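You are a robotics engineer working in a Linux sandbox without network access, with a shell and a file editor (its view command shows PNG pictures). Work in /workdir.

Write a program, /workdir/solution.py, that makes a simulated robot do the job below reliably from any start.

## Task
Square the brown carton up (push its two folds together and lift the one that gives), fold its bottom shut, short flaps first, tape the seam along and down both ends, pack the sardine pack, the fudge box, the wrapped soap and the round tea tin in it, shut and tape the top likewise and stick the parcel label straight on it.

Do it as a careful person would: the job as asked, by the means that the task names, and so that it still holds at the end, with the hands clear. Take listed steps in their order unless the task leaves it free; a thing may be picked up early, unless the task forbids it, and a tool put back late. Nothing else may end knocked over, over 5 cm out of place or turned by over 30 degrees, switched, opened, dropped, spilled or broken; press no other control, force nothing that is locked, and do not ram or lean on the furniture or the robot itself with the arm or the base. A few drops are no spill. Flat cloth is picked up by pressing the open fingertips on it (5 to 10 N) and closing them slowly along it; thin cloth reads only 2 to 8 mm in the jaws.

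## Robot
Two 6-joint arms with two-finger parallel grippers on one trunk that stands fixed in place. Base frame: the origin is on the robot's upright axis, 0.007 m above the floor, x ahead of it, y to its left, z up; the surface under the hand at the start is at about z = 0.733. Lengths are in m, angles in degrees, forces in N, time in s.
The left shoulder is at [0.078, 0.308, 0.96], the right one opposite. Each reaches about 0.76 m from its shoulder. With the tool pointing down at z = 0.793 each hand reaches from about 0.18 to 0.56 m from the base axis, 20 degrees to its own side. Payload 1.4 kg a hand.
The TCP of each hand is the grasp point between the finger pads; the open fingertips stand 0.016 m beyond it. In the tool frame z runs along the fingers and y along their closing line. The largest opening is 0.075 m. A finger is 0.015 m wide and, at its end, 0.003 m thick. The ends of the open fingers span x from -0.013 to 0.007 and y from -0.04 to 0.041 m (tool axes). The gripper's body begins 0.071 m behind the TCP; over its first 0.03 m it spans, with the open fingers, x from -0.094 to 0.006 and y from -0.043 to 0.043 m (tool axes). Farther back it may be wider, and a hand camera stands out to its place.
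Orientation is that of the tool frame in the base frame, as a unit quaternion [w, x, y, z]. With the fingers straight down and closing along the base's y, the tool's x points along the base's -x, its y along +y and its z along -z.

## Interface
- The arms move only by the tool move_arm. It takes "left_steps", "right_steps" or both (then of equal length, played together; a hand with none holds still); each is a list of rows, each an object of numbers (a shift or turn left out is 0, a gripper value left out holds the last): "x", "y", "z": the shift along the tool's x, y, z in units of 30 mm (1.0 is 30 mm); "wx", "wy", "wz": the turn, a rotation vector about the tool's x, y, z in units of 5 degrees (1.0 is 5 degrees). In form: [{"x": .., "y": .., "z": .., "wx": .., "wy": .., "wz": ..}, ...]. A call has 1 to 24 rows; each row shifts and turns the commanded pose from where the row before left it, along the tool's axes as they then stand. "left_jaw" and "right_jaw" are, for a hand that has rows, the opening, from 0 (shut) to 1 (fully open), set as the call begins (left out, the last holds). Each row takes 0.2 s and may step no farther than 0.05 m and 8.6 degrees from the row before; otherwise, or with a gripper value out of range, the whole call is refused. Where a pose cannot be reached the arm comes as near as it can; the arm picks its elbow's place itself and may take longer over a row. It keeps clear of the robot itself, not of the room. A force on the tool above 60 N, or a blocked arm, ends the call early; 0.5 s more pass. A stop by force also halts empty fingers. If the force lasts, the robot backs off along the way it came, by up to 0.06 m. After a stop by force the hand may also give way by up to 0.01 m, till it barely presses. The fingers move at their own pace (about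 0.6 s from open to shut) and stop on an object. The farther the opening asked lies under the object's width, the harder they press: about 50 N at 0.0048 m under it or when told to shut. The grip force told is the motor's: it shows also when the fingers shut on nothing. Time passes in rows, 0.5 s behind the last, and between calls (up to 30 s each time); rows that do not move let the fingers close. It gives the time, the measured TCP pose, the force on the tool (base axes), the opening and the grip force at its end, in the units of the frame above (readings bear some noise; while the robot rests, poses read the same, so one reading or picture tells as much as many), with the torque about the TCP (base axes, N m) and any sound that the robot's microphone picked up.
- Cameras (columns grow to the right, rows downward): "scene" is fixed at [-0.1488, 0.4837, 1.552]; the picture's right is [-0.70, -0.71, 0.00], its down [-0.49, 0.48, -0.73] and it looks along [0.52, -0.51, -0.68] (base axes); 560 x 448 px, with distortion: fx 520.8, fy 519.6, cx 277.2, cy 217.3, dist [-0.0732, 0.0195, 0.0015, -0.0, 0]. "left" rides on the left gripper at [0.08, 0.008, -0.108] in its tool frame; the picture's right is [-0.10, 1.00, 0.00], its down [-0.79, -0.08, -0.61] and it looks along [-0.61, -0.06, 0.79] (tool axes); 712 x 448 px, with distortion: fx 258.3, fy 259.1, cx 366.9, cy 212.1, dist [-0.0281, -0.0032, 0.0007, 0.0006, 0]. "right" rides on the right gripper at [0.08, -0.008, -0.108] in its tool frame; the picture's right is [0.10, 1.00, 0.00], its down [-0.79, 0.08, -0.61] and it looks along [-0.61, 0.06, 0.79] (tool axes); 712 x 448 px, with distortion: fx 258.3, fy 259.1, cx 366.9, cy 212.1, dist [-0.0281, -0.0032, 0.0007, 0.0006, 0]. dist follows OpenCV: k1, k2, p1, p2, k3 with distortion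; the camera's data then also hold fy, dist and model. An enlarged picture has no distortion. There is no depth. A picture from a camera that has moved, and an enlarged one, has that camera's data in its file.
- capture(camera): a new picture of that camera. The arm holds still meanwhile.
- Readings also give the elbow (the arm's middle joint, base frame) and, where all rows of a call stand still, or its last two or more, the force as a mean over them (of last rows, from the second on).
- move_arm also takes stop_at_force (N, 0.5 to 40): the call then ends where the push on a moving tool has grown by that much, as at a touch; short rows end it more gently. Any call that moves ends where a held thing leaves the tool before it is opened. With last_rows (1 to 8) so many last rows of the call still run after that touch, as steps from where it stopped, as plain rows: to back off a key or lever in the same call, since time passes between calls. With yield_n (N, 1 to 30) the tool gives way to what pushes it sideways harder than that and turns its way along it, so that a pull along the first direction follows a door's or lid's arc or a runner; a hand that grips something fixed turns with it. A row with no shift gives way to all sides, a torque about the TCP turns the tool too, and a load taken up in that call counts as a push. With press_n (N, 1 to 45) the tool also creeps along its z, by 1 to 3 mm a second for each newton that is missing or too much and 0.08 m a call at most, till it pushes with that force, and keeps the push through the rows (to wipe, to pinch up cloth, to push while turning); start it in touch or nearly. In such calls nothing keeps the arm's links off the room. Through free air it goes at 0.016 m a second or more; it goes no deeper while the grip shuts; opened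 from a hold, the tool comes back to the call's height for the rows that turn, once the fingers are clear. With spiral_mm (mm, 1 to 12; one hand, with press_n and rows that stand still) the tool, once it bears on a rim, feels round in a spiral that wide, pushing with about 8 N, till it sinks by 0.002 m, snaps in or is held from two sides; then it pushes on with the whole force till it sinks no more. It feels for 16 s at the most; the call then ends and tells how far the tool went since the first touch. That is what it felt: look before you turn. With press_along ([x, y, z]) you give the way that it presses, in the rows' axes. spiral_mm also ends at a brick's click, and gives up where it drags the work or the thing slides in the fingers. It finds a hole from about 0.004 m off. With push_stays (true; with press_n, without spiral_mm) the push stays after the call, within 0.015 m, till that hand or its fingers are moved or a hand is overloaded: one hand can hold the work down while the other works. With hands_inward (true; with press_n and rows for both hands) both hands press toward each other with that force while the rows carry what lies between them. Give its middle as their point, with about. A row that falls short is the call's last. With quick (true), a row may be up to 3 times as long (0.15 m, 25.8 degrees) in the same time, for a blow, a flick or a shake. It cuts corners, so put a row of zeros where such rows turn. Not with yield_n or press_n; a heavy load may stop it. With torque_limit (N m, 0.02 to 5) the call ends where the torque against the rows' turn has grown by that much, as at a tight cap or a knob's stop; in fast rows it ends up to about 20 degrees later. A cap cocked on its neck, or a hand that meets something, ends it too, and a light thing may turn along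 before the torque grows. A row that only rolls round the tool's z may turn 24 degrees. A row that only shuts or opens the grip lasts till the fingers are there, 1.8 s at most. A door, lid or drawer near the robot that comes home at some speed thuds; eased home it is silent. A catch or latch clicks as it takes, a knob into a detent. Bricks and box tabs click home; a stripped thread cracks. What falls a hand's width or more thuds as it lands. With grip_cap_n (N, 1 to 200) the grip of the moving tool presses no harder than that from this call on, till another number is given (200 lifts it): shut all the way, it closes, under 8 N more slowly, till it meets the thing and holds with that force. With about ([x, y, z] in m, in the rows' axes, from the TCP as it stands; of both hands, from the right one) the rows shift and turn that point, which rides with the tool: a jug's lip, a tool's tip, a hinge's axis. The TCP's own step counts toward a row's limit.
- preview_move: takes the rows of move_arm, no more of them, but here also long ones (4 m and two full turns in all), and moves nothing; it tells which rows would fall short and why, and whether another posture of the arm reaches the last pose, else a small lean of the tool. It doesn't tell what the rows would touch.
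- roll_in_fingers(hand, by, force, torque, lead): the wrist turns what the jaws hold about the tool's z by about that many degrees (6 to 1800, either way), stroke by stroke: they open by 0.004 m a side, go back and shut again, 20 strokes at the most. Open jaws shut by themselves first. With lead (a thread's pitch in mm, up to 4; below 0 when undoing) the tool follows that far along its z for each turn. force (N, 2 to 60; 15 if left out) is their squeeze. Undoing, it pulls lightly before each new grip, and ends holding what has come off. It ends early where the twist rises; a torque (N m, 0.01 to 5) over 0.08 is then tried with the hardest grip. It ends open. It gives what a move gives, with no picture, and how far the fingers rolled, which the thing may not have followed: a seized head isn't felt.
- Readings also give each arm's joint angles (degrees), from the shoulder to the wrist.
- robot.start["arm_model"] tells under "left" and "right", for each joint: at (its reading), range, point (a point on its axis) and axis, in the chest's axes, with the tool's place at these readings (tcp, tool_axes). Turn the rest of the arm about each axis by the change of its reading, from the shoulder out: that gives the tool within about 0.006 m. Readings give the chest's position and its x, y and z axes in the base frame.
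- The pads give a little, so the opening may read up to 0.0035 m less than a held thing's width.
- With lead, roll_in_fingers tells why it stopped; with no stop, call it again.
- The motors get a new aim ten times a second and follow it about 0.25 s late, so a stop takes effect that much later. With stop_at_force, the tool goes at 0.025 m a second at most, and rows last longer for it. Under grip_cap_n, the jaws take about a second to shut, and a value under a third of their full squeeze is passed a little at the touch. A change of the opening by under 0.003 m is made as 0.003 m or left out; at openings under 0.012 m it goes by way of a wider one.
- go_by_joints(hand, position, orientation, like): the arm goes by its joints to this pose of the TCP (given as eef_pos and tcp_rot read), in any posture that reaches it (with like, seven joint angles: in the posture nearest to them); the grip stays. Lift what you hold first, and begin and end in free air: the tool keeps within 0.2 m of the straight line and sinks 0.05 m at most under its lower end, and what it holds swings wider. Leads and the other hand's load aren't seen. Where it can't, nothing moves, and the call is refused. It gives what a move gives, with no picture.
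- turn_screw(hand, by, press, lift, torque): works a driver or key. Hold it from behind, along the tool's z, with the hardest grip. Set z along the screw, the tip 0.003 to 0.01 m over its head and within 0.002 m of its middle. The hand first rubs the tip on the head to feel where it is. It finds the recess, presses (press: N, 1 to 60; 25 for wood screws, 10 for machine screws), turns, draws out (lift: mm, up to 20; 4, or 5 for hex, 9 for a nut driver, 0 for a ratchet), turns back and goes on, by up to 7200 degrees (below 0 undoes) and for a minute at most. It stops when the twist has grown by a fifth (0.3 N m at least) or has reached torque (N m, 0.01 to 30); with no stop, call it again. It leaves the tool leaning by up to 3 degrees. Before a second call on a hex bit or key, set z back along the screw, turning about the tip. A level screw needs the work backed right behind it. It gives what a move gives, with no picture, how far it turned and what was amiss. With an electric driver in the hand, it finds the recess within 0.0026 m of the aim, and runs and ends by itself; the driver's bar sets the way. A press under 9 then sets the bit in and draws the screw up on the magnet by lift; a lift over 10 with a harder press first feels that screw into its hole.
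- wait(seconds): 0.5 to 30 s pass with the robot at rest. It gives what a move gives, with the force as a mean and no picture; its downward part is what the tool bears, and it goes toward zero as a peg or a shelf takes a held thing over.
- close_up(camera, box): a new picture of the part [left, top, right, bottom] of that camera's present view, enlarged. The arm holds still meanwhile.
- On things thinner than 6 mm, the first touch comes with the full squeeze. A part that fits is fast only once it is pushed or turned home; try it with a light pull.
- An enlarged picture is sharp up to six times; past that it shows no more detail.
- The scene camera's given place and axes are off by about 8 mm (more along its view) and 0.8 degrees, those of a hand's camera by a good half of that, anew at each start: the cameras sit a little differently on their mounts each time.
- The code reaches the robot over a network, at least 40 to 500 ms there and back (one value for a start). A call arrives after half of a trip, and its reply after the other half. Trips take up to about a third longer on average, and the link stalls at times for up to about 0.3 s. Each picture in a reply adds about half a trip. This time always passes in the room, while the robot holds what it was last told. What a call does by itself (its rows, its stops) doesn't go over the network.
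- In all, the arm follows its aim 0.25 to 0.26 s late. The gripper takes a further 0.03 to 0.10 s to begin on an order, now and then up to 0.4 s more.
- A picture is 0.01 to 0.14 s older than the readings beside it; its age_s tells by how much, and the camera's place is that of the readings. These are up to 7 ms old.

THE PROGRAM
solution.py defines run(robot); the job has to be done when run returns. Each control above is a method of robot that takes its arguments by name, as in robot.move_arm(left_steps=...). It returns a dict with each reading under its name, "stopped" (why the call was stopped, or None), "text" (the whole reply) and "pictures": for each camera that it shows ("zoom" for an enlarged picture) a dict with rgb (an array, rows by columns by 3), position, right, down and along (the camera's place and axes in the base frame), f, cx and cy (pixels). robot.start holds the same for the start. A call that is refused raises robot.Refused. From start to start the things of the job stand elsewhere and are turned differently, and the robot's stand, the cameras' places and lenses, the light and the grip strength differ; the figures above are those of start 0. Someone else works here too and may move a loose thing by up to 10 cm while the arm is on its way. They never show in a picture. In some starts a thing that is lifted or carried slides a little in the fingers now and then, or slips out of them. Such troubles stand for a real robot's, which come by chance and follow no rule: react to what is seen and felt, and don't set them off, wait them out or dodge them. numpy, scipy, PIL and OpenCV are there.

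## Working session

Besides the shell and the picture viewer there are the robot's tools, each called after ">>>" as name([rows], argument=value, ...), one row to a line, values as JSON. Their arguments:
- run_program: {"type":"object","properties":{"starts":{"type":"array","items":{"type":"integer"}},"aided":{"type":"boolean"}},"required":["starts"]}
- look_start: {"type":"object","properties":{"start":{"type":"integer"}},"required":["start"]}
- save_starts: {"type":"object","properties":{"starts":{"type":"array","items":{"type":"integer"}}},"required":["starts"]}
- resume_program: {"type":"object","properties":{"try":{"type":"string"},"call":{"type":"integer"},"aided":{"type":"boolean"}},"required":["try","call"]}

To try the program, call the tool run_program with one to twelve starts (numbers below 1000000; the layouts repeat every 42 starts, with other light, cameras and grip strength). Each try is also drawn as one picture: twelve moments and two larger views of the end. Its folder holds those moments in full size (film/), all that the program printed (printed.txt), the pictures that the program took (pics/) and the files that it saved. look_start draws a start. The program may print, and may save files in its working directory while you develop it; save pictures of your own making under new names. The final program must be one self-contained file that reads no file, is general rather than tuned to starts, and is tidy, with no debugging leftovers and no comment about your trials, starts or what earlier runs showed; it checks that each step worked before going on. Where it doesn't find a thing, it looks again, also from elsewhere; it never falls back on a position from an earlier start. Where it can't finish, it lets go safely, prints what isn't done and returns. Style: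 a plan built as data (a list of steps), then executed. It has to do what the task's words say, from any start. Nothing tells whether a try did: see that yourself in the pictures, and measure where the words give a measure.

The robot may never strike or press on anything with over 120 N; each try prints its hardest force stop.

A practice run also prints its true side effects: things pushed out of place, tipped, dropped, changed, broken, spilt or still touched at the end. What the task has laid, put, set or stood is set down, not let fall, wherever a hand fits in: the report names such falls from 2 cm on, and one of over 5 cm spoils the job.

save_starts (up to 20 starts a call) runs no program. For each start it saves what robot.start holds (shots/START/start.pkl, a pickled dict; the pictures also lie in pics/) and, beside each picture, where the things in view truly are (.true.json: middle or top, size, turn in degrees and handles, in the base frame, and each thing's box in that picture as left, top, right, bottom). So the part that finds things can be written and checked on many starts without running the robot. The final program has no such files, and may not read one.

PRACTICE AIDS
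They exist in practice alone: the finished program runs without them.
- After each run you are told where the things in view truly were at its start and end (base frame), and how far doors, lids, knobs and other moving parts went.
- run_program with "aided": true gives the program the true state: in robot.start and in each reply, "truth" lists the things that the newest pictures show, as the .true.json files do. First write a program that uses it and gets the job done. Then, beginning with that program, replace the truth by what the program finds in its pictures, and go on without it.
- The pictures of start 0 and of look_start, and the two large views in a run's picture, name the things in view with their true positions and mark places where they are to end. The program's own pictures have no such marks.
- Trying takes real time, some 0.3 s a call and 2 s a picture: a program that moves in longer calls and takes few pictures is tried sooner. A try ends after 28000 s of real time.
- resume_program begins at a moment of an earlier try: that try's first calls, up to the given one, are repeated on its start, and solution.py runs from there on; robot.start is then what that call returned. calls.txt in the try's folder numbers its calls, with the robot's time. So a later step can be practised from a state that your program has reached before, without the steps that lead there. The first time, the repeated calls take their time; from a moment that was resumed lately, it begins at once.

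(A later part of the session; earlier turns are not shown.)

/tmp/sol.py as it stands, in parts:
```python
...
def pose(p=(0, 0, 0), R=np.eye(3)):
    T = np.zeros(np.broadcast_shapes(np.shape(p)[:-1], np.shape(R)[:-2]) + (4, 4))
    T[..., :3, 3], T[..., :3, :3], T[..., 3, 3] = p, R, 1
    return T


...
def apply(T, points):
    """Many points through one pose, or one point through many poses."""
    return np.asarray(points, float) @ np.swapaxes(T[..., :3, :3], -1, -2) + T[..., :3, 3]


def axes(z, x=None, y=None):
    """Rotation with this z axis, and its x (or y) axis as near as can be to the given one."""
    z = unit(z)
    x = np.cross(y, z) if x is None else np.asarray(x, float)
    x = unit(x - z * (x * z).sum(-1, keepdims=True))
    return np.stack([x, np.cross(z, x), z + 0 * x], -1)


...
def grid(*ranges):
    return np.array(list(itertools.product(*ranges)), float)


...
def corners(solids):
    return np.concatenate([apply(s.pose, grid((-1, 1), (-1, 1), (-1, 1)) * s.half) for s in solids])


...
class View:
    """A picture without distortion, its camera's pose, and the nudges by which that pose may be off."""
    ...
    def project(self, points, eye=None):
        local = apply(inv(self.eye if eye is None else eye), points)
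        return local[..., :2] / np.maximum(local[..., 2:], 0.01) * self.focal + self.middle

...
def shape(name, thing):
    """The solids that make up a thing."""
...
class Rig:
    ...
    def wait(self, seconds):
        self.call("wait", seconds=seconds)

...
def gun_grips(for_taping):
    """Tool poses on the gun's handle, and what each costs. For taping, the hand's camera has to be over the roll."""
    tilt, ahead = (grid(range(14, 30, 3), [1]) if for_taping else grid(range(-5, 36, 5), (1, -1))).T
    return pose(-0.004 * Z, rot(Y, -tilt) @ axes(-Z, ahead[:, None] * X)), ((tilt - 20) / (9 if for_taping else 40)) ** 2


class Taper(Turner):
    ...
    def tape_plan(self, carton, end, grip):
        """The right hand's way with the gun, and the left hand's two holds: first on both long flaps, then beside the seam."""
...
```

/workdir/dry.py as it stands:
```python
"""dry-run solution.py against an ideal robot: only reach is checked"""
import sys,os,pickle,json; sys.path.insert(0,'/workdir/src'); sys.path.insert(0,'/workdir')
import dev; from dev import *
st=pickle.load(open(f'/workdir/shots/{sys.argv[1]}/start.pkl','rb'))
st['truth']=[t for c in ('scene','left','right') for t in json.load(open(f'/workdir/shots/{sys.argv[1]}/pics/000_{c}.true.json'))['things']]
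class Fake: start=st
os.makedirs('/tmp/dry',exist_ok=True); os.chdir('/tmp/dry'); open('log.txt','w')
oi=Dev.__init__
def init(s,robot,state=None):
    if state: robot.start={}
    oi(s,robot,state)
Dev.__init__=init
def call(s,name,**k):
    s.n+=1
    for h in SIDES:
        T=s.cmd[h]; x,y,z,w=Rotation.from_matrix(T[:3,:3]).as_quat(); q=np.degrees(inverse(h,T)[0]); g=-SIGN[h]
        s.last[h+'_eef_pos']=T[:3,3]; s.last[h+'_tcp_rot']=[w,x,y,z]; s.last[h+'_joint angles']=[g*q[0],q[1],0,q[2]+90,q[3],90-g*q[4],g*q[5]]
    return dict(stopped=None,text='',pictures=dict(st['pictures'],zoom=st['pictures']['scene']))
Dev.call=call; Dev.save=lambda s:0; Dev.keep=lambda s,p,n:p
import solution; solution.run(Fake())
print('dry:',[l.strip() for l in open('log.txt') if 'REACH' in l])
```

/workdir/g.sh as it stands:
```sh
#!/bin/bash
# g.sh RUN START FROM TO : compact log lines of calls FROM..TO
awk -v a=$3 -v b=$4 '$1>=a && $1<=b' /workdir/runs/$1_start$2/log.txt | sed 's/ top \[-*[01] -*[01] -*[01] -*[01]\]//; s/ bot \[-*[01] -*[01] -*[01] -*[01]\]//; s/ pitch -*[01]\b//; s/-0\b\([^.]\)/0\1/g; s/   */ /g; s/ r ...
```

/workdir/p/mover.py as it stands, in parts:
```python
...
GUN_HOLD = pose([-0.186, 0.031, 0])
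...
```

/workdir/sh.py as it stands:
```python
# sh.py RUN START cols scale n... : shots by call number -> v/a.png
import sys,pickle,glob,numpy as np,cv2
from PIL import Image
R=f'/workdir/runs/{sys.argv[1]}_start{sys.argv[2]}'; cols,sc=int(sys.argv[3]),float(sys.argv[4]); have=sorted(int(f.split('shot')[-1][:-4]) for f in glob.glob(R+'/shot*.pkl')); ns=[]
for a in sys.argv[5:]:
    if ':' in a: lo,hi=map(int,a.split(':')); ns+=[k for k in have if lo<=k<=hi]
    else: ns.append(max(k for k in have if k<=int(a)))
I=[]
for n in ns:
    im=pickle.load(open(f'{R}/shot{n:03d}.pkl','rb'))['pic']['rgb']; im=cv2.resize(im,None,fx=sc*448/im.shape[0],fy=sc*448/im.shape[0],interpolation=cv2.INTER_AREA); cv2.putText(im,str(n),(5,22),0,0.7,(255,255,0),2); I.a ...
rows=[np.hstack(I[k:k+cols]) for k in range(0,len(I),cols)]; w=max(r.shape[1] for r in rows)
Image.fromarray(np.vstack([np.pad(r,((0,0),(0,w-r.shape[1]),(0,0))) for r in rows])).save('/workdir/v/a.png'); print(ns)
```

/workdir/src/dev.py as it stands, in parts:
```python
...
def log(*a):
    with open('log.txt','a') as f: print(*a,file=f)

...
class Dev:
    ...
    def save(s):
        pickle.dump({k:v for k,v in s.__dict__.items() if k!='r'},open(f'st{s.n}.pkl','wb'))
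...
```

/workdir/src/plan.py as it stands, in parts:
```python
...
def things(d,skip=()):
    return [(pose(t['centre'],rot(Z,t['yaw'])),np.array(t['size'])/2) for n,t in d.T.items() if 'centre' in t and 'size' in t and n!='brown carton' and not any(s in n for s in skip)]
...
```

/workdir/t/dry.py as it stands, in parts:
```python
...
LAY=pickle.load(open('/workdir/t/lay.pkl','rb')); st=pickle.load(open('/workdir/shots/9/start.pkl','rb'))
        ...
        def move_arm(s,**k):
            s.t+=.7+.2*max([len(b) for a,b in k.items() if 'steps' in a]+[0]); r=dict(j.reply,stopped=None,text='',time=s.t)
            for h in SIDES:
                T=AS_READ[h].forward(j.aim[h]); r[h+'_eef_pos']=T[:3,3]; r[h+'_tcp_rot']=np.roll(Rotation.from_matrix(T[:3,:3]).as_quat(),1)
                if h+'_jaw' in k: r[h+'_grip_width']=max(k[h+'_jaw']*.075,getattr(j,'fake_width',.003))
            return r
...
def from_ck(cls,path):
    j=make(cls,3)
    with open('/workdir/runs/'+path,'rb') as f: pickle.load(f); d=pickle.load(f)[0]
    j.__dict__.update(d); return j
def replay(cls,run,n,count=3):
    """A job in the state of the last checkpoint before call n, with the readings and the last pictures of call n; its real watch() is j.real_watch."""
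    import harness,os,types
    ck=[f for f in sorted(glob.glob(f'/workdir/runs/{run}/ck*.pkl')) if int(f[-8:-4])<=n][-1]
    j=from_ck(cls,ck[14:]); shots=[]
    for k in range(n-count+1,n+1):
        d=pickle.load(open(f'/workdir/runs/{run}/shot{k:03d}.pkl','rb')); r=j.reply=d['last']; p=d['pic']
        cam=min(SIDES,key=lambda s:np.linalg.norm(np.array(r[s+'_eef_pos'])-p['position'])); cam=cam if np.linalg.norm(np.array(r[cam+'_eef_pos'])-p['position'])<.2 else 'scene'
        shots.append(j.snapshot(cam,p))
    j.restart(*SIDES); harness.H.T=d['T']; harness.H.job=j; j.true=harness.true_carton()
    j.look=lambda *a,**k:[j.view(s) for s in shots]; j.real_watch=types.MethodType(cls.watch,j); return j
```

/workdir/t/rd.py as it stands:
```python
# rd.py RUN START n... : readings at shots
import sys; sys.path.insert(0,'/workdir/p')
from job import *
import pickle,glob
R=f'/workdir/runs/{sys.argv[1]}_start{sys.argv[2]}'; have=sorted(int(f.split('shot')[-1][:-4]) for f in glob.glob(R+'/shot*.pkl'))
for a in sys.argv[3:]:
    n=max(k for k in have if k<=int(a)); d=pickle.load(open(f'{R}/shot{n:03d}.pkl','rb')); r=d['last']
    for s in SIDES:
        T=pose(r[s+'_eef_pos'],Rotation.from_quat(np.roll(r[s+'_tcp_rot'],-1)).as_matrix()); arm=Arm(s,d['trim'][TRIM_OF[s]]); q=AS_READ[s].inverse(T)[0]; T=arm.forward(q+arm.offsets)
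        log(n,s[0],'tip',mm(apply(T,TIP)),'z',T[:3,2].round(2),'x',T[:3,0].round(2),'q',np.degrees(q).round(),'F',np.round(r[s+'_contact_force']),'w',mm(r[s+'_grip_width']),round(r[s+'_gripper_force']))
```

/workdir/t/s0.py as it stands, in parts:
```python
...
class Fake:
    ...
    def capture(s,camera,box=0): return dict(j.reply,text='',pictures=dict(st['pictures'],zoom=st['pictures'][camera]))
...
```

```bash
cd /workdir; for f in runs/08[4-9]*/log.txt runs/09[0-2]*/log.txt; do grep -E 'roll \[ ?13[79]\.? +-(16|29|42|55|68)\.?\]' $f | sed 's/  */ /g; s/\[ /[/g; s/roll \[//; s/rip.*//' | awk -v f=$(echo $f | cut -d/ -f2) '{ if ($2=="139") printf "\n%s %s:", f,$1; printf " %s,%s", $4,$6}'; done | tr -d '[]'; echo; cd t; python3 - <<'E'
import pickle,glob,numpy as np,sys
sys.path.insert(0,'/workdir/p')
from job import *
for r in sorted(glob.glob('/workdir/runs/09[02]_start*')):
    f=sorted(glob.glob(r+'/ck*.pkl'))[-1]
    with open(f,'rb') as h: pickle.load(h); d=pickle.load(h)[0]
    print(r[-11:],np.degrees(d['friction']['left']).round(1),np.degrees(d['friction']['right']).round(1))
E
```

```text
084_start0 583: 140,-13 129,-4 130,-22 130,-40 129,-51 129,-65
084_start3 598: 140,-15 130,-13 131,-31 131,-45 132,-55 132,-68
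084_start5 709: 138,-13 129,-13 130,-27 130,-42 130,-55 130,-68
084_start6 563: 137,-13 128,-14 129,-26 130,-43 130,-57 130,-69
086_start0 540: 138,-14 129,-15 130,-26 130,-43 129,-56 129,-69
086_start0 1102: 138,-15 127,-14 128,-37 128,-48 129,-61 127,-74
086_start2 713: 136,-15 127,-16 128,-32 129,-45 129,-59 129,-71
086_start2 1291: 139,-17 129,-12 129,-28 130,-40 130,-52 130,-65
086_start4 596: 141,7
086_start4 701: 146,2
086_start8 713: 145,4
089_start4 514: 137,-15 129,-19 130,-30 131,-40 131,-55 131,-68
090_start10 593: 139,-15 129,-14 130,-26 130,-41 130,-55 130,-66
090_start5 595: 139,-16 130,-13 132,-25 132,-41 132,-54 132,-68
090_start7 634: 137,-13 126,-8 127,-27 128,-43 128,-54 128,-68
090_start7 1389: 141,-14 128,-14 128,-26 129,-40 129,-53 129,-66
090_start8 661: 139,-13 129,-18 130,-32 130,-48 130,-58 130,-71
090_start8 1237: 138,-13 131,-18 131,-33 132,-45 131,-55 132,-69
091_start11 553: 139,-11 119,-13 121,-23 120,-44 121,-55 121,-68
091_start9 563: 138,-16 134,-17 134,-28 134,-40 135,-54 135,-67
092_start1 553: 137,-16 124,-13 126,-26 126,-50 127,-61 128,-74
092_start1 1126: 137,-15 131,-12 132,-26 133,-40 132,-55 133,-67
092_start12 548: 136,-15 126,-14 128,-33 128,-43 127,-61 128,-73
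092_start12 1171: 139,-17 128,-13 129,-28 129,-41 129,-56 129,-69
092_start3 694: 140,-18 117,0
092_start5 721: 136,-15 130,-14 130,-28 130,-45 130,-58 130,-72
092_start5 1363: 140,-16 134,-17 134,-26 134,-40 135,-52 135,-67
092_start6 549: 136,-14 127,-10 127,-28 128,-44 128,-57 128,-71
092_start6 1263: 136,-15 128,-15 129,-31 129,-44 129,-56 129,-68
092_start9 511: 136,-15 132,-15 132,-26 132,-39 133,-53 133,-66
092_start9 1219: 137,-14 131,-13 132,-26 132,-40 132,-54 132,-67
/090_start1 [0.4 0.9 1.3 1.6 1.1 1.2] [0.6 0.9 0.8 0.6 1.1 1.7]
090_start10 [0.6 0.9 1.  1.2 1.2 1. ] [0.4 0.8 1.  1.2 1.1 0.9]
/090_start5 [0.4 1.  1.2 1.6 1.3 0.9] [0.3 1.  1.2 0.5 1.4 1.2]
/090_start7 [0.5 0.9 1.1 2.  1.1 0.8] [0.5 0.8 1.  0.7 1.1 1.2]
/090_start8 [0.3 0.9 0.9 1.2 1.  0.9] [0.4 0.9 1.  0.9 1.3 1. ]
/090_start9 [0.5 1.2 1.2 1.3 1.1 1. ] [0.5 0.6 1.  1.  1.4 1.6]
/092_start1 [0.4 0.7 1.  1.3 1.1 1. ] [0.6 0.9 1.  0.9 1.2 0.9]
092_start10 [0.4 0.7 1.2 1.3 1.  1.1] [0.5 0.7 1.1 1.  1.2 1. ]
092_start11 [0.4 1.  1.1 1.7 1.2 1.2] [0.5 0.8 1.1 0.8 1.3 1.3]
092_start12 [0.4 0.8 0.9 1.4 1.6 1.1] [0.5 0.7 0.8 0.4 1.3 0.9]
/092_start3 [0.4 0.9 0.8 1.3 1.1 1.2] [0.3 0.7 1.3 1.3 0.9 1.3]
/092_start5 [0.4 1.3 1.3 1.7 1.3 1. ] [0.5 1.1 0.9 0.8 1.2 0.8]
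/092_start6 [0.4 0.8 0.9 1.6 1.3 1.1] [0.5 1.1 1.2 1.  1.3 1.5]
/092_start9 [0.4 1.1 1.1 1.4 1.  1. ] [0.4 0.9 0.6 0.9 1.2 1.4]
```

```bash
cd /workdir; grep -H strain runs/092*/log.txt | sed 's/log.txt//; s/runs.092_//; s/  */ /g; s/strain//' | awk -F/ '{a[$1]=a[$1] " " $2} END{for(k in a) print k,a[k]}' | sed 's/left/l/g; s/right/r/g' | cut -c1-330;  W=150 ./g.sh 092 12 1171 1345 | grep -v 'roll \[' | cut -c1-150 | head -70; cat p/labeller.py
```

```text
start1  :133  l:(102 17) r:(88 21) 3 :490  l:(147 27) 8 :491  l:(138 25) 1 :533  l:(170 28) 6 :1064  l:(139 23) 8 :1065  l:(136 21) 1 :1107  l:(151 23) 4
start3  :570  l:(149 28) 8 :628  l:(145 26) 9 :629  l:(132 21) 1 :672  l:(169 29) 4 :734  l:(168 30) 8 :735  l:(156 27) 1 :786  l:(152 27) 8 :787  l:(138 23) 1
start5  :270  l:(107 17) r:(76 17) 3 :485  r:(386 57) 20 :659  l:(167 29) 9 :660  l:(160 27) 1 :703  l:(201 36) 8 :1299  l:(168 27) 8 :1342  l:(185 31) 5
start6  :109  l:(101 17) r:(96 22) 3 :477  l:(152 28) 9 :529  l:(167 27) 6 :1183  l:(136 23) 8 :1242  l:(145 23) 4
start10  :169  l:(114 22) r:(105 24) 3 :389  r:(131 140) 36 :428  r:(139 146) 35
start9  :454  l:(158 29) 8 :493  l:(174 28) 5 :1081  l:(101 19) r:(63 16) 4 :1134  l:(141 23) 7 :1135  l:(127 19) 1 :1200  l:(155 25) 4 :1269  l:(103 19) r:(59 16) 4
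start12  :110  l:(103 17) r:(116 27) 3 :470  l:(154 28) 9 :471  l:(142 26) 1 :530  l:(179 29) 5 :1108  l:(142 24) 8 :1109  l:(131 21) 1 :1152  l:(150 24) 4
1179 rips 5 of 3
1184 rips 0 of 0
1186 lifted off [6 -8 38] [1 -1 3]
1187 STEP 21 tape | sim 1935 wall 2265 cpu 146
1193 held tape gun 0.485 226 [2 1 -1] [-1 0 1] (ERR [6 -4 -3] roller [5 -3 -4])
1193 put tape gun ((r 1.1)) [410 -722 766]
1198 down 16 [0 -2 -1] [0 0 -1]
1199 down 0 [1 -2 -4] [1 0 -4]
1204 seen tape gun 0.71/0.71 281 [591 -681 32] 22 ERR [4 0 3] 0.6 []
1204 gun is off by 20 2.38
1204 STEP 22 return_gun | sim 1958 wall 2299 cpu 147
1210 see 0.62/0.62 258 [455 -119 49] yaw 158 c 90 top [90 90 90 90] ERR [1 -4 -3] -0.3
1210 label way ((left 3.2 margin 8 lack [0 0.6 0 0 0 0.6 0.5 0 0] q [-36 40 50 -68 20 -98]))
1215 seen feeder 0.62/0.62 195 [571 6 74] -15 ERR [-2 -2 -1] -0.7 []
1215 label way ((left 3.1 margin 8 lack [0 0.6 0 0 0 0.6 0.5 0 0] q [-36 40 50 -68 20 -98]))
1225 held label 0.95 47 [0 1 0] [-0.2 -0.1 0.3] 16.6
1225 STEP 23 take_label | sim 1987 wall 2323 cpu 149
1231 see 0.59/0.67 148 [455 -115 50] yaw 158 c 90 top [90 90 90 90] ERR [0 0 -2] -0.1
1236 held label 0.955 51 [0 1 0] [-0.1 0.2 0.1] 18.8
1239 see 0.68/0.68 152 [458 -120 49] yaw 158 c 90 top [90 90 90 90] ERR [3 -5 -3] -0.2
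1243 held label 0.954 51 [1 -1 0] [-0.3 -0.1 0.2] 18.1
1246 see 0.69/0.69 148 [457 -120 49] yaw 158 c 89 top [90 90 90 90] ERR [3 -5 -4] -0.4
1246 lay ((l 2.5) (r 0.1))
1264 STEP 24 lay_label | sim 2042 wall 2398 cpu 151
1271 see 0.66/0.66 429 [456 -120 48] yaw 158 c 90 top [90 90 90 90] ERR [1 -5 -4] -0.1
1303 see 0.66/0.66 430 [456 -120 48] yaw 158 c 90 top [90 90 90 90] ERR [1 -5 -4] -0.1
1336 see 0.64/0.64 427 [457 -120 48] yaw 158 c 90 top [90 90 90 90] ERR [2 -4 -4] -0.1
1339 seen label 0.91/0.91 186 [459 -125 102] -22 ERR [1 -2 -3] -0.4 [0]
1339 STEP 25 press_label | sim 2157 wall 2493 cpu 153
1341 LEFT ()
from packer import *

# ---------------------------------------------------------------- the label

# Where the fingertips take the label, in its frame.
LABEL_HOLD = -0.044 * X


class Labeller(Packer):
    """The left hand lays the label on the carton, and the right one presses it down."""

    def label_way(self, carton, fetch):
        """The left hand's way: to the label's free end and off the feeder, if it is to fetch it;
        then over the carton, down so that the far end meets it first, and out from under the label."""
        skew, flip = grid(range(-25, 26, 5), (0, 180)).T
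        grips = tip_at(LABEL_HOLD, rot(Z, skew) @ axes(X, Y) @ rot(Z, flip)) if fetch else inv(self.load["left"].thing.pose)[None]
        which, first, last = grid(range(len(grips)), (5, 12, 20, 28), (23, 29, 36)).T
        grips, top, box = grips[which.astype(int)], seam_frame(carton) @ turn(Z, 180), shape("carton", carton)

        def at(frame, ahead, up, pitch):
            return frame @ pose(LABEL_CREASE + ahead * X + up * Z, rot(Y, pitch)) @ pose(-LABEL_CREASE) @ grips

        feeder, others = self.things["feeder"].pose, self.solids("carton", "feeder") + box
        stages = [Stage(at(feeder, ahead, up, first), opening, others)
                  for ahead, up, opening in ((-0.06, 0.004, 0.05), (0, -0.001, 0.05), (0.004, 0.02, 0), (-0.015, 0.105, 0)) if fetch]
        stages += [Stage(at(top, ahead, up, pitch), opening, self.solids("carton"), box) for ahead, up, pitch, opening in
                   ((0.008, 0.06, 6, 0), (0.005, 0.026, 6, 0), (0.001, 0.01, last / 2, 0), (0, -0.001, last, 0), (-0.04, 0.016, last, 0.012))]
        return self.choose("left", stages, (grips[:, 1, 2] / 0.4) ** 2 + (first / 25) ** 2 + ((last - 23) / 15) ** 2)

    def check_label(self):
        """See that the left hand has the label, and how that sits in the jaws."""
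        label, hand = self.load["left"].thing, self.hand("left")

        def slid(v, frame=hand):
            return Thing(frame @ label.pose @ pose(LABEL_HOLD) @ nudge(v[:6]) @ pose(-LABEL_HOLD), v[6:])

        for attempt in range(2):
            if attempt:
                self.lookout("right", self.point("left"), 0.3, 0.15)
            views = self.look(("right", "scene"), apply(hand @ label.pose, 0.09 * grid((-1, 1), (-1, 1), [0])))
            result = fit(views, lambda v: shape("label", slid(v)), np.r_[np.zeros(6), label.form], [0.005, 0.005, 0.002, 0.02, 0.04, 0.12, 12],
                         self.blockers("label"), 0.006)
            peek("fit", "label", views, result.eyes, shape("label", slid(result.values)), result.match)  #D
            log("   held label", result.match, result.count, mm(result.values[:3]), np.degrees(result.values[3:6]).round(1), result.values[6])  #D
            if result.match > 0.35:
                return self.hold("left", "label", slid(result.values * [1, 1, 0, 0, 0, 1, 1], pose()), None)
        self.load["left"] = Load()
        raise Failed("the label is not in the jaws")

    def take_label(self, attempt):
        """Pinch the label's free end and peel it off the feeder. The carton is moved first if it is in the way."""
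        if self.load["left"].name or "label" in self.things:
            return
        carton = self.watch()
        log("   label way", why(self.label_way(carton, True)))  #D
        if self.label_way(carton, True).cost > FAIR + 1:
            self.shift(carton, *self.work_spots([carton], TAPING, 0.03), lambda there: 2 * self.label_way(there, True).cost)
        for _ in range(4):
            way = self.label_way(self.carton, True)
            self.make_way(way)
            self.come_to([way], [0.05])
            if self.close_look("left", "feeder"):
                break
        way = self.label_way(self.carton, True)
        log("   label way", why(way))  #D
        self.come_to([way], [0.05])
        self.creep({"left": blend(*way.poses[:2], np.array([0.6]))}, 0.002, 2, 4, speed=0.06)
        self.creep({"left": way.poses[1]}, 0.002, 3, 4, speed=0.04)
        if self.grip("left", 0) > 0.003:
            raise Failed("the jaws shut on something thicker than the label")
        grip = self.things["feeder"].pose[:3, :3].T @ self.hand("left")[:3, :3]
        grip = tip_at(LABEL_HOLD, rot(Y, -math.degrees(math.asin(abs(grip[0, 1])))) @ grip)
        self.hold("left", "label", Thing(inv(grip), [20]), None)
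        self.move({"left": way.poses[2:4]}, 0.03)
        self.check_label()

    def dabs(self, carton, opening, other=None):
        """The right hand's way to press along the label with its fingertips, beginning above its far end."""
        S = seam_frame(carton)
        tilt, flip = grid(range(-40, 41, 5), (0, 180)).T
        turns = S[:3, :3] @ rot(Y, 180 + tilt) @ rot(Z, flip) if opening else ANY_TURN
        poses = [tip_on(spot, turns, Z) for spot in apply(S, np.outer(np.linspace(-0.045, 0.045, 6), X))]
        stages = [Stage(P, opening, self.solids("carton", "label"), shape("carton", carton)) for P in poses]
        return self.choose("right", [Stage(pose(0.05 * Z) @ poses[0], opening, self.solids(), other=other)] + stages, 5 * (1 + turns[:, 2, 2]))

    def lay_label(self, attempt):
        """Lay the label along the middle of the seam, and let it go once the right fingertips pin it there."""
        if "label" in self.things:
            return
        for _ in range(2):
            way = self.label_way(self.watch(free=["right"]), False)
            self.make_way(way)
            self.come_to([way], [None])
            self.check_label()
        carton = self.watch(free=())
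        way = self.label_way(carton, False)
        pin = self.dabs(carton, 0, self.arms["left"].inverse(way.poses[3])[0])
        log("   lay", why(way, pin))  #D
        for goal in way.poses[:4]:
            self.creep({"left": goal}, 0.002, 2, 3, speed=GENTLY)
        self.come_to([pin])
        self.creep({"right": pin.poses[1]}, 0.004, 2, loose={"right": Z}, speed=0.035)
        self.move({"right": pin.poses[1]}, rest=3, push={"right": -8 * Z})
        self.release("left", 0.012)
        self.move({"left": way.poses[4]}, GENTLY)
        self.step_back("left")
        self.lift_off("right")

    def press_label(self, attempt):
        """Press the label down along its middle and its sides, and see that it lies flat and straight."""
        for opening in (0, 0.046):
            self.step_back("right")
            dabs = self.dabs(self.watch(), opening)
            self.come_to([dabs], [opening])
            for goal in dabs.poses[1:]:
                self.move({"right": pose(0.015 * Z) @ goal}, 0.06)
                self.move({"right": goal}, 0.035)
                self.move({"right": goal}, rest=2, push={"right": -8 * Z})
                self.move({"right": np.array([goal, goal, pose(0.015 * Z) @ goal])}, 0.06)
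            self.lift_off("right")
        self.step_back("right")
        wanted = Thing(seam_frame(self.watch()) @ turn(Z, 180), [0])
        views = self.look(around=corners(shape("carton", self.carton)))
        seen = refit("label", views, wanted, self.blockers("carton", "label"), lift=0.002, tilt=1.0, form=[1])
        peek("seen", self, "label", views, seen)  #D
        far, turned = gap(seen.thing.pose, wanted.pose)
        if seen.score < SEEN or far > 0.03 or turned > 7:
            raise Failed("the label does not lie straight on the carton")
```

```bash
cd /workdir; grep -H "lifted off" runs/0[89]*/log.txt | sed 's/log.txt//; s/runs.//; s/  */ /g'; cd t; python3 rd.py 092 12 1155 1190;  python3 rd.py 092 9 1203; python3 rd.py 092 5 1345 706; cd ..; python3 sh.py 092 12 3 0.75 1153:1155 1188:1190
```

```text
084_start0/:604 lifted off [3 -0 -17] [1 -1 0]
084_start3/:614 lifted off [-1 -1 7] [0 -1 1]
084_start6/:582 lifted off [-1 -1 8] [0 -1 1]
086_start0/:554 lifted off [-2 -1 12] [0 -1 1]
086_start0/:1119 lifted off [-1 -2 4] [-0 -1 -0]
086_start2/:730 lifted off [-2 -1 8] [-1 1 0]
086_start2/:1305 lifted off [-2 -0 8] [-0 -0 1]
089_start4/:529 lifted off [-2 -1 6] [-0 -0 0]
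090_start10/:607 lifted off [-2 -1 9] [-0 -0 0]
090_start5/:609 lifted off [-2 -2 4] [-0 -1 -0]
090_start7/:650 lifted off [1 1 11] [0 -0 1]
090_start7/:1403 lifted off [8 -8 38] [1 -0 4]
090_start8/:679 lifted off [-2 -0 9] [0 -1 1]
090_start8/:1253 lifted off [2 -2 8] [0 -1 0]
091_start11/:570 lifted off [2 -0 3] [-0 1 -0]
091_start9/:575 lifted off [-1 -1 11] [0 -0 1]
092_start1/:570 lifted off [-1 -2 9] [-0 -0 1]
092_start1/:1137 lifted off [5 -6 32] [1 -1 3]
092_start12/:565 lifted off [-1 -3 6] [0 -1 0]
092_start12/:1186 lifted off [6 -8 38] [1 -1 3]
092_start5/:737 lifted off [-1 0 4] [-0 0 1]
092_start5/:1376 lifted off [-1 1 13] [-1 1 2]
092_start6/:563 lifted off [-1 -1 8] [-0 0 0]
092_start6/:1281 lifted off [1 -2 10] [-0 0 0]
092_start9/:522 lifted off [-1 -1 9] [0 -1 1]
092_start9/:1232 lifted off [6 -7 38] [0 0 4]
1155 l tip [461 -156 839] z [-0.01 -0.87 -0.5] x [-0.94 0.18 -0.29] q [-35 61 -25 10 -46 -35] F [2 -2 19] w 0 40
1155 r tip [470 -245 1.02e+03] z [0.67 0.65 -0.37] x [-0.45 -0.04 -0.89] q [-11 -6 32 7 50 -11] F [4 -3 4] w 22 58
1190 l tip [329 162 1.06e+03] z [0.07 -0.95 -0.3] x [-0.29 -0.31 0.9] q [10 8 23 77 -72 -53] F [5 2 -0] w 0 40
1190 r tip [268 13 953] z [0.83 0.44 -0.33] x [-0.01 -0.59 -0.81] q [81 -8 54 -18 -49 -6] F [-0 0 -7] w 22 58
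1203 l tip [458 -157 845] z [-0.01 -0.87 -0.49] x [-0.94 0.17 -0.29] q [-36 59 -23 7 -46 -32] F [-1 -1 20] w 0 42
1203 r tip [467 -243 1.02e+03] z [0.68 0.64 -0.34] x [-0.43 -0.02 -0.9] q [-11 -7 34 3 50 -9] F [3 -2 2] w 22 54
1345 l tip [485 -149 849] z [0.28 -0.79 -0.55] x [-0.49 0.37 -0.79] q [-39 50 -11 -2 -26 2] F [-1 0 19] w 0 41
1345 r tip [508 -257 1.03e+03] z [0.67 0.65 -0.36] x [-0.45 -0.03 -0.89] q [-13 2 22 8 53 -12] F [6 -3 2] w 22 53
706 l tip [465 -147 927] z [0.27 -0.79 -0.56] x [-0.5 0.38 -0.78] q [-40 40 -13 10 -25 1] F [-1 -1 20] w 0 39
706 r tip [491 -256 1.11e+03] z [0.69 0.66 -0.31] x [-0.42 0.01 -0.91] q [-14 -3 11 20 55 -9] F [3 -2 4] w 22 53
[1153, 1154, 1155, 1188, 1189, 1190]
```

View /workdir/v/a.png

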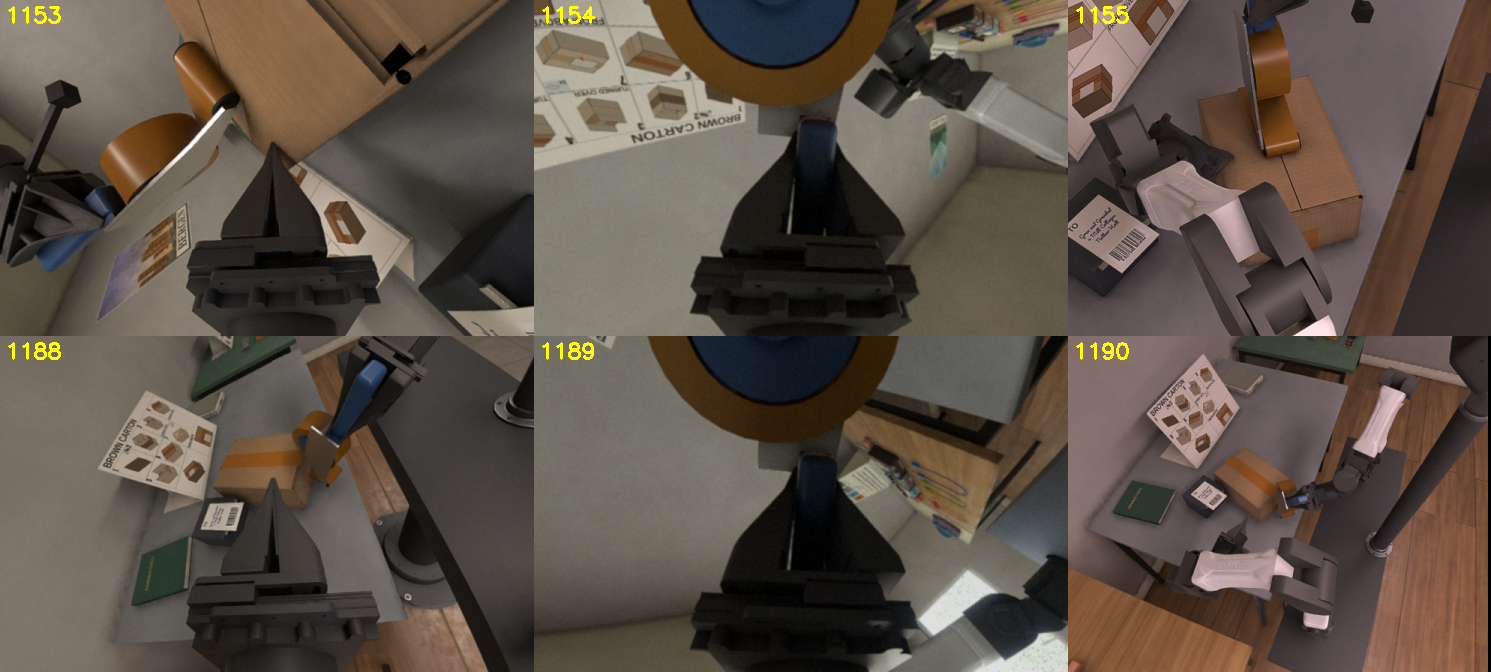

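```bash
cd /workdir/t; grep -n -A22 'def work_spots' ../p/former.py; grep -n -A8 'def tip_on' ../p/*.py; cat > /tmp/a.py <<'E'
import sys; sys.path.insert(0,'/workdir/t')
from dry import *
from job import *
j=from_ck(Job,'092_start11/ck0360.pkl')
g=GUN_HOLD@gun_grips(True)[0][2]
print({k:mm(t.pose[:2,3]) for k,t in j.things.items()})
c=j.carton
for x,y,yaw in [(.426,-.184,125),(.41,-.2,128),(.39,-.2,128),(.41,-.22,128),(.41,-.24,128),(.43,-.2,128),(.446,-.185,130),(.445,-.185,132)]:
    t=c._replace(pose=pose([x,y,c.pose[2,3]],rot(Z,yaw)@rot(X,180)))
    P=j.tape_plan(t,'bottom',g); log(x,y,yaw,[WHYS[p.cost] for p in P])
E
python3 /tmp/a.py | sed 's/  */ /g' | cut -c1-420
```

```text
277:    def work_spots(self, cartons, yaw=FOLDING, step=0.02, yaws=None, but=()):
278-        """Moves for the standing carton in these states, and what each costs for lack of room and of reach. The first leaves it in place."""
279-        B = sheared(cartons[0], 90).pose
280-        steps = np.r_[[[*(B[:2, 3] - WORK_SPOT), heading(B[:3, 0])]], grid(*[np.arange(-4, 5) * step] * 2, yaws or yaw + np.arange(-3, 4) * 200 * step)]
281-        places = pose(np.c_[WORK_SPOT + steps[:, :2], np.zeros(len(steps))], rot(Z, wrap(steps[:, 2] - steps[0, 2], 180))) @ pose(-B[:3, 3] * [1, 1, 0])
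282-        unhandy = ((steps[:, :2] / 0.045) ** 2).sum(1) + np.minimum((wrap(steps[:, 2] - yaw, 180) / 6) ** 2, 4)
283-        return places, np.max([self.crowding(places, shape("carton", c), self.solids("carton", *but), 0.045, 0.03) for c in cartons], 0) + unhandy * min(1, 0.02 / step) ** 2
284-
285-    def pinch(self, carton, choices):
286-        self.come_to(choices, (PINCH, PINCH))
287-        self.check_still(carton)
288-        self.creep({c.side: c.poses[1] for c in choices}, 0.004, 2, 5)
289-        for c in choices:
290-            if not 0.0012 < self.grip(c.side, 0) < 0.0065:
291-                raise Failed("the jaws missed the flap")
292-
293-    def take_through(self, cartons, choices, numbers):
294-        """Take the pinched carton through those of its states."""
295-        for n in numbers:
296-            self.things["carton"], landing = cartons[n], n == len(cartons) - 1
297-            for c in choices:
298-                middle = apply(inv(c.poses[n + 1]), sheared(cartons[n], 90).pose[:3, 3]) if len(choices) == 1 else TIP
299-                self.load[c.side] = Load(weight=0 if landing else CARTON_WEIGHT / len(choices), middle=middle)
../p/former.py:43:def tip_on(point, turns, *normals):
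../p/former.py-44-    """Tool poses whose shut fingertips touch, at the point, the faces with these normals."""
../p/former.py-45-    return tip_at(point + sum((np.abs(n @ turns) @ [0.008, 0.003, 0])[..., None] * n for n in normals), turns)
../p/former.py-46-
../p/former.py-47-
../p/former.py-48-class Former(Mover):
../p/former.py-49-    """Opens the flat carton, stands it up and squares it."""
../p/former.py-50-
../p/former.py-51-    def fold_push(self, side, carton, angles, other=None, but=()):
{'carton': array([ 427., -183.]), 'leaflet': array([ 799., -158.]), 'feeder': array([599., 170.]), 'tape gun': array([ 714., -562.]), 'sardine pack': array([385., 251.]), 'fudge box': array([408., 127.]), 'wrapped soap': array([511., 228.]), 'tea tin': array([314., 76.])}
0.426 -0.184 125 ((right 0 margin 27 lack [0 0 0 0 0 0 0 0 0 0 0 0 0 0 0 0 0 0] q [-24 31 -21 29 57 -22]) (left 0.18 margin 25 lack [0 0] q [-53 32 -25 44 -1 1]) (left 4.34 margin 46 lack [0 0 0.1 0.1 0.1 0.7 0.3 0.3 0 0 0.1] q [-37 32 1 -3 -38 14]))
0.41 -0.2 128 ((right 0 margin 23 lack [0 0 0 0 0 0 0 0 0 0 0 0 0 0 0 0 0 0] q [-26 34 -27 37 61 -27]) (left 0.18 margin 23 lack [0 0] q [-57 33 -27 45 3 -4]) (left 1.27 margin 19 lack [0 0.3 0.3 0.3 0.3 0.3 0.3 0.3 0.3 0.3 0.3] q [-34 53 -32 24 -47 -55]))
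0.39 -0.2 128 ((right 0 margin 23 lack [0 0 0 0 0 0 0 0 0 0 0 0 0 0 0 0 0 0] q [-27 29 -20 36 61 -29]) (left 0.17 margin 17 lack [0 0] q [-59 36 -35 54 4 -6]) (left 1 margin 25 lack [0 0 0 0 0 0.1 0 0 0 0 0] q [-36 48 -26 21 -45 -37]))
0.41 -0.22 128 ((right 0.01 margin 18 lack [0 0 0 0 0 0 0 0 0 0 0 0 0 0 0 0 0 0] q [-28 37 -33 43 62 -31]) (left 0.26 margin 16 lack [0 0] q [-58 38 -35 48 4 -5]) (left 1.43 margin 37 lack [0 0.1 0.1 0.1 0.1 0.3 0.2 0.1 0.1 0.1 0.1] q [-39 43 -14 0 -35 -28]))
0.41 -0.24 128 ((right 0.3 margin 12 lack [0 0 0 0 0 0 0 0 0 0 0 0 0 0 0 0 0 0] q [-30 42 -41 49 64 -34]) (left 0.3 margin 20 lack [0 0] q [-60 37 -31 39 5 -6]) (left 1.15 margin 32 lack [0 0 0 0 0 0 0 0 0 0 0] q [-42 45 -19 2 -33 -10]))
0.43 -0.2 128 ((right 0.05 margin 17 lack [0 0 0 0 0 0 0 0 0 0 0 0 0 0 0 0 0 0] q [-25 39 -34 39 60 -26]) (left 0.19 margin 19 lack [0 0] q [-55 36 -32 47 2 -3]) (left 2.15 margin 15 lack [0 0.2 0.4 0.5 0.5 0.5 0.5 0.5 0.4 0.4 0.4] q [-33 57 -37 26 -48 -73]))
0.446 -0.185 130 ((right 0.48 margin 10 lack [0 0 0 0 0 0 0 0 0 0 0 0 0 0 0 0 0 0] q [-22 44 -44 41 59 -25]) (left 0.19 margin 20 lack [0 0] q [-53 35 -31 46 2 -3]) (left 2.05 margin 12 lack [0 0.2 0.2 0.3 0.3 0.3 0.4 0.4 0.2 0.2 0.3] q [-31 59 -41 30 -50 -71]))
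0.445 -0.185 132 ((right 1 margin 6 lack [0 0 0 0 0 0 0 0 0 0 0 0 0 0 0 0 0 0] q [-21 49 -52 46 60 -26]) (left 0.19 margin 20 lack [0 0] q [-54 35 -31 46 3 -5]) (left 1.41 margin 13 lack [0 0.2 0.2 0.2 0.2 0.2 0.2 0.2 0.2 0.2 0.2] q [-30 58 -39 29 -50 -71]))
```

```bash
cd /workdir/t; ls ../shots; cat > /tmp/a.py <<'E'
import sys; sys.path.insert(0,'/workdir/t')
from dry import *
from job import *
from PIL import Image
I=[]
for n in range(20):
    st=pickle.load(open(f'/workdir/shots/{n}/start.pkl','rb')); p=st['pictures']['scene']
    table,things=LAY[n]
    v=View(p,pose(p['position'],axes(p['along'],p['right'])),None)
    xs=np.arange(.8,.1,-.004); ys=np.arange(.45,-.85,-.004)
    P=grid(xs,ys,[table]); uv=v.project(P,v.eye).reshape(len(xs),len(ys),2).astype(np.float32)
    img=cv2.remap(v.rgb,uv[...,0],uv[...,1],cv2.INTER_LINEAR).copy()
    feet=corners([s for k,t in things.items() for s in shape(k,t) if s.colour]); H=cv2.convexHull(feet[feet[:,2]<table+.02,:2].astype(np.float32))[:,0]
    px=lambda A:np.int32(np.c_[(.45-A[:,1])/.004,(.8-A[:,0])/.004])
    cv2.polylines(img,[px(H)],True,(0,255,0),1)
    C=apply(pose([.41,-.2,0],rot(Z,128)),np.array([[.122,.087,0],[-.122,.087,0],[-.122,-.087,0],[.122,-.087,0]])); cv2.polylines(img,[px(C)],True,(255,0,0),1)
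    cv2.putText(img,str(n),(3,15),0,.5,(255,255,0),1); I.append(img)
Image.fromarray(np.vstack([np.hstack(I[k:k+4]) for k in range(0,20,4)])).save('/workdir/v/a.png')
E
python3 /tmp/a.py
```

```text
0
1
10
11
12
13
14
15
16
17
18
19
2
3
4
5
6
7
8
9Traceback (most recent call last):
  File "/tmp/a.py", line 8, in <module>
    table,things=LAY[n]
                 ~~~^^^
KeyError: 4
```

View /workdir/v/a.png

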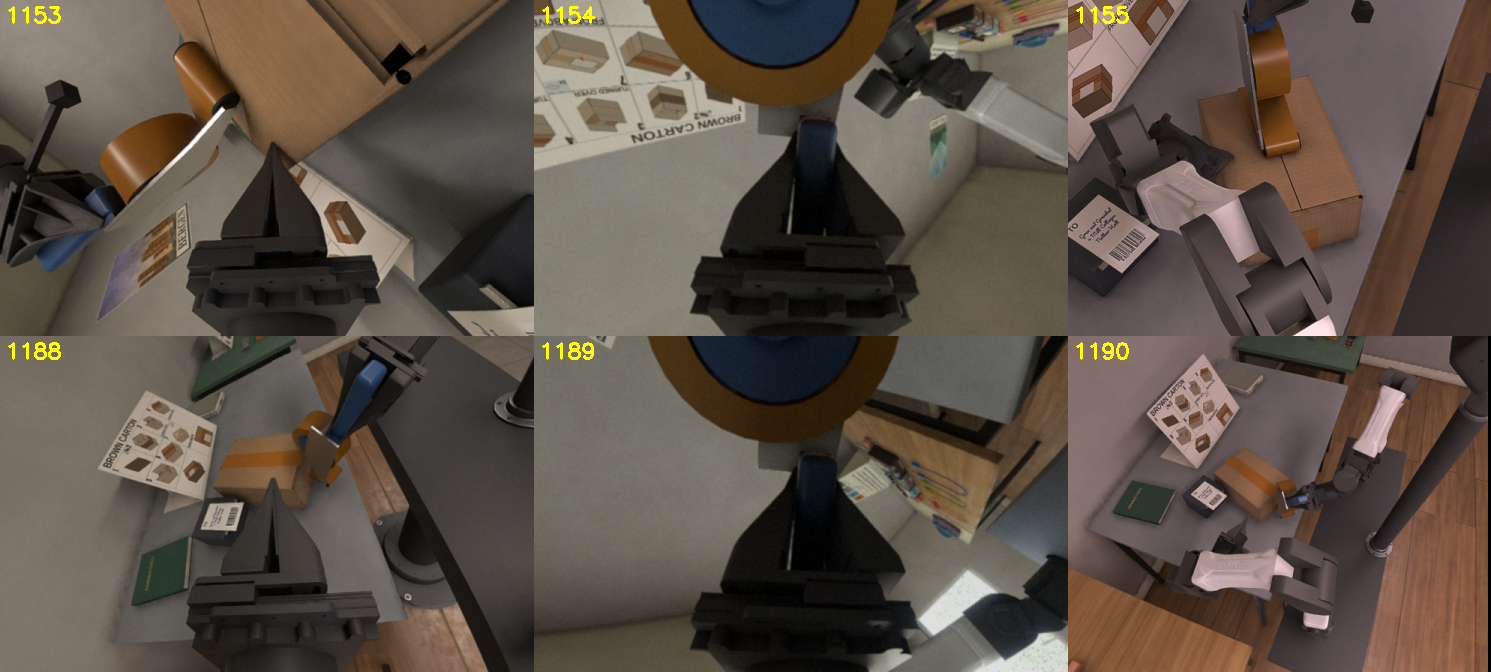

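```bash
cd /workdir/t; sed -i 's/^for n in range(20):/for n in sorted(LAY):/; s/^Image.fromarray/I+=[0*I[0]]*(20-len(I))\nImage.fromarray/' /tmp/a.py; python3 /tmp/a.py
```

```text
(no output)
```

View /workdir/v/a.png

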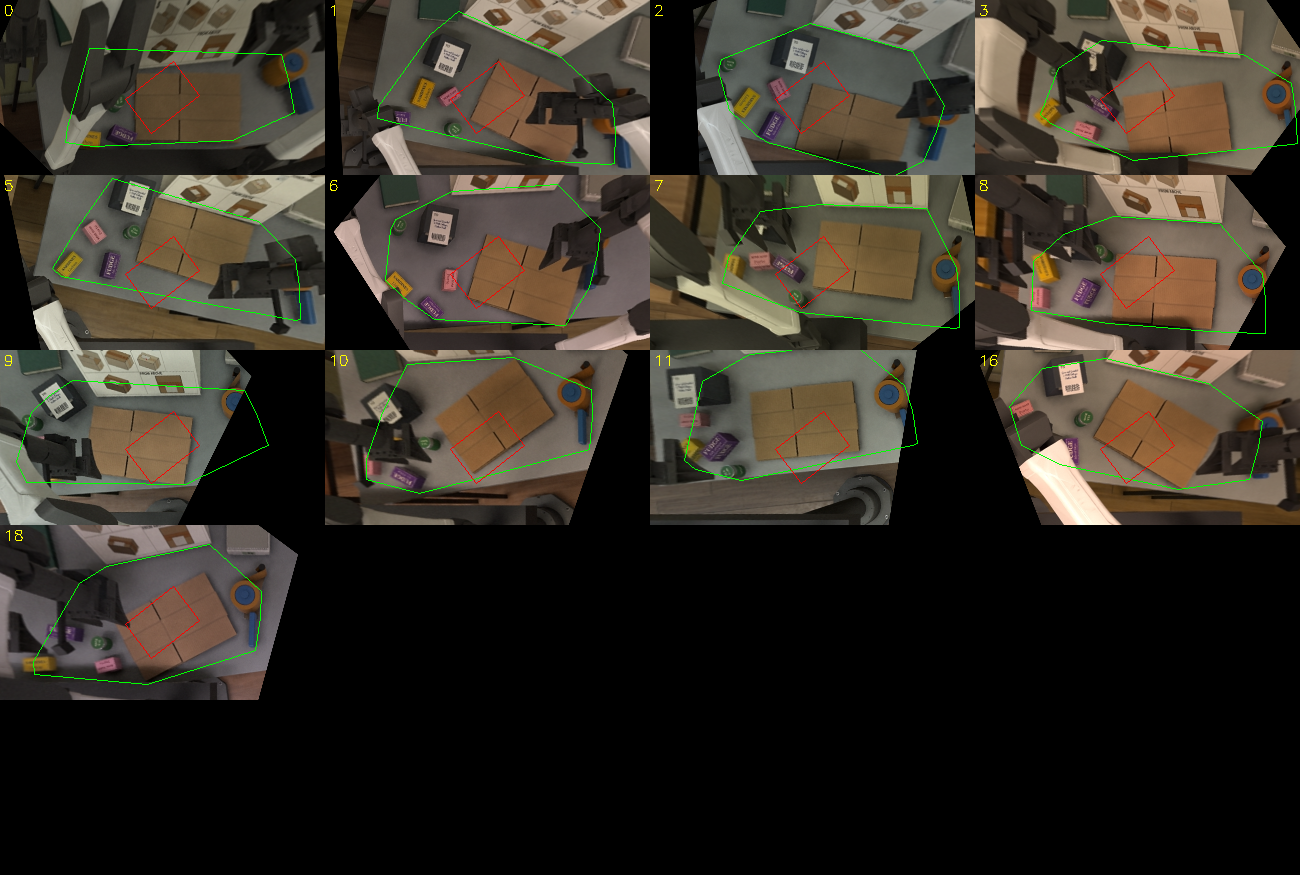

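```bash
cd /workdir; cat > solution.py <<'E'
from PIL import Image
import numpy as np
def run(robot):
    def show(r): print(r['time'],r['right_eef_pos'],r['right_grip_width'],r['right_gripper_force'],r['stopped'])
    show(robot.start); I=[]
    def pic(): I.append(robot.capture(camera='right')['pictures']['right']['rgb'])
    pic()
    show(robot.wait(seconds=1))
    for k in range(3):
        show(robot.move_arm(right_steps=[{'z':-0.3}]*3,grip_cap_n=200)); pic()
    Image.fromarray(np.vstack([np.hstack(I[:2]),np.hstack(I[2:])])).save('/workdir/v/a.png')
E
```

```text
(no output)
```

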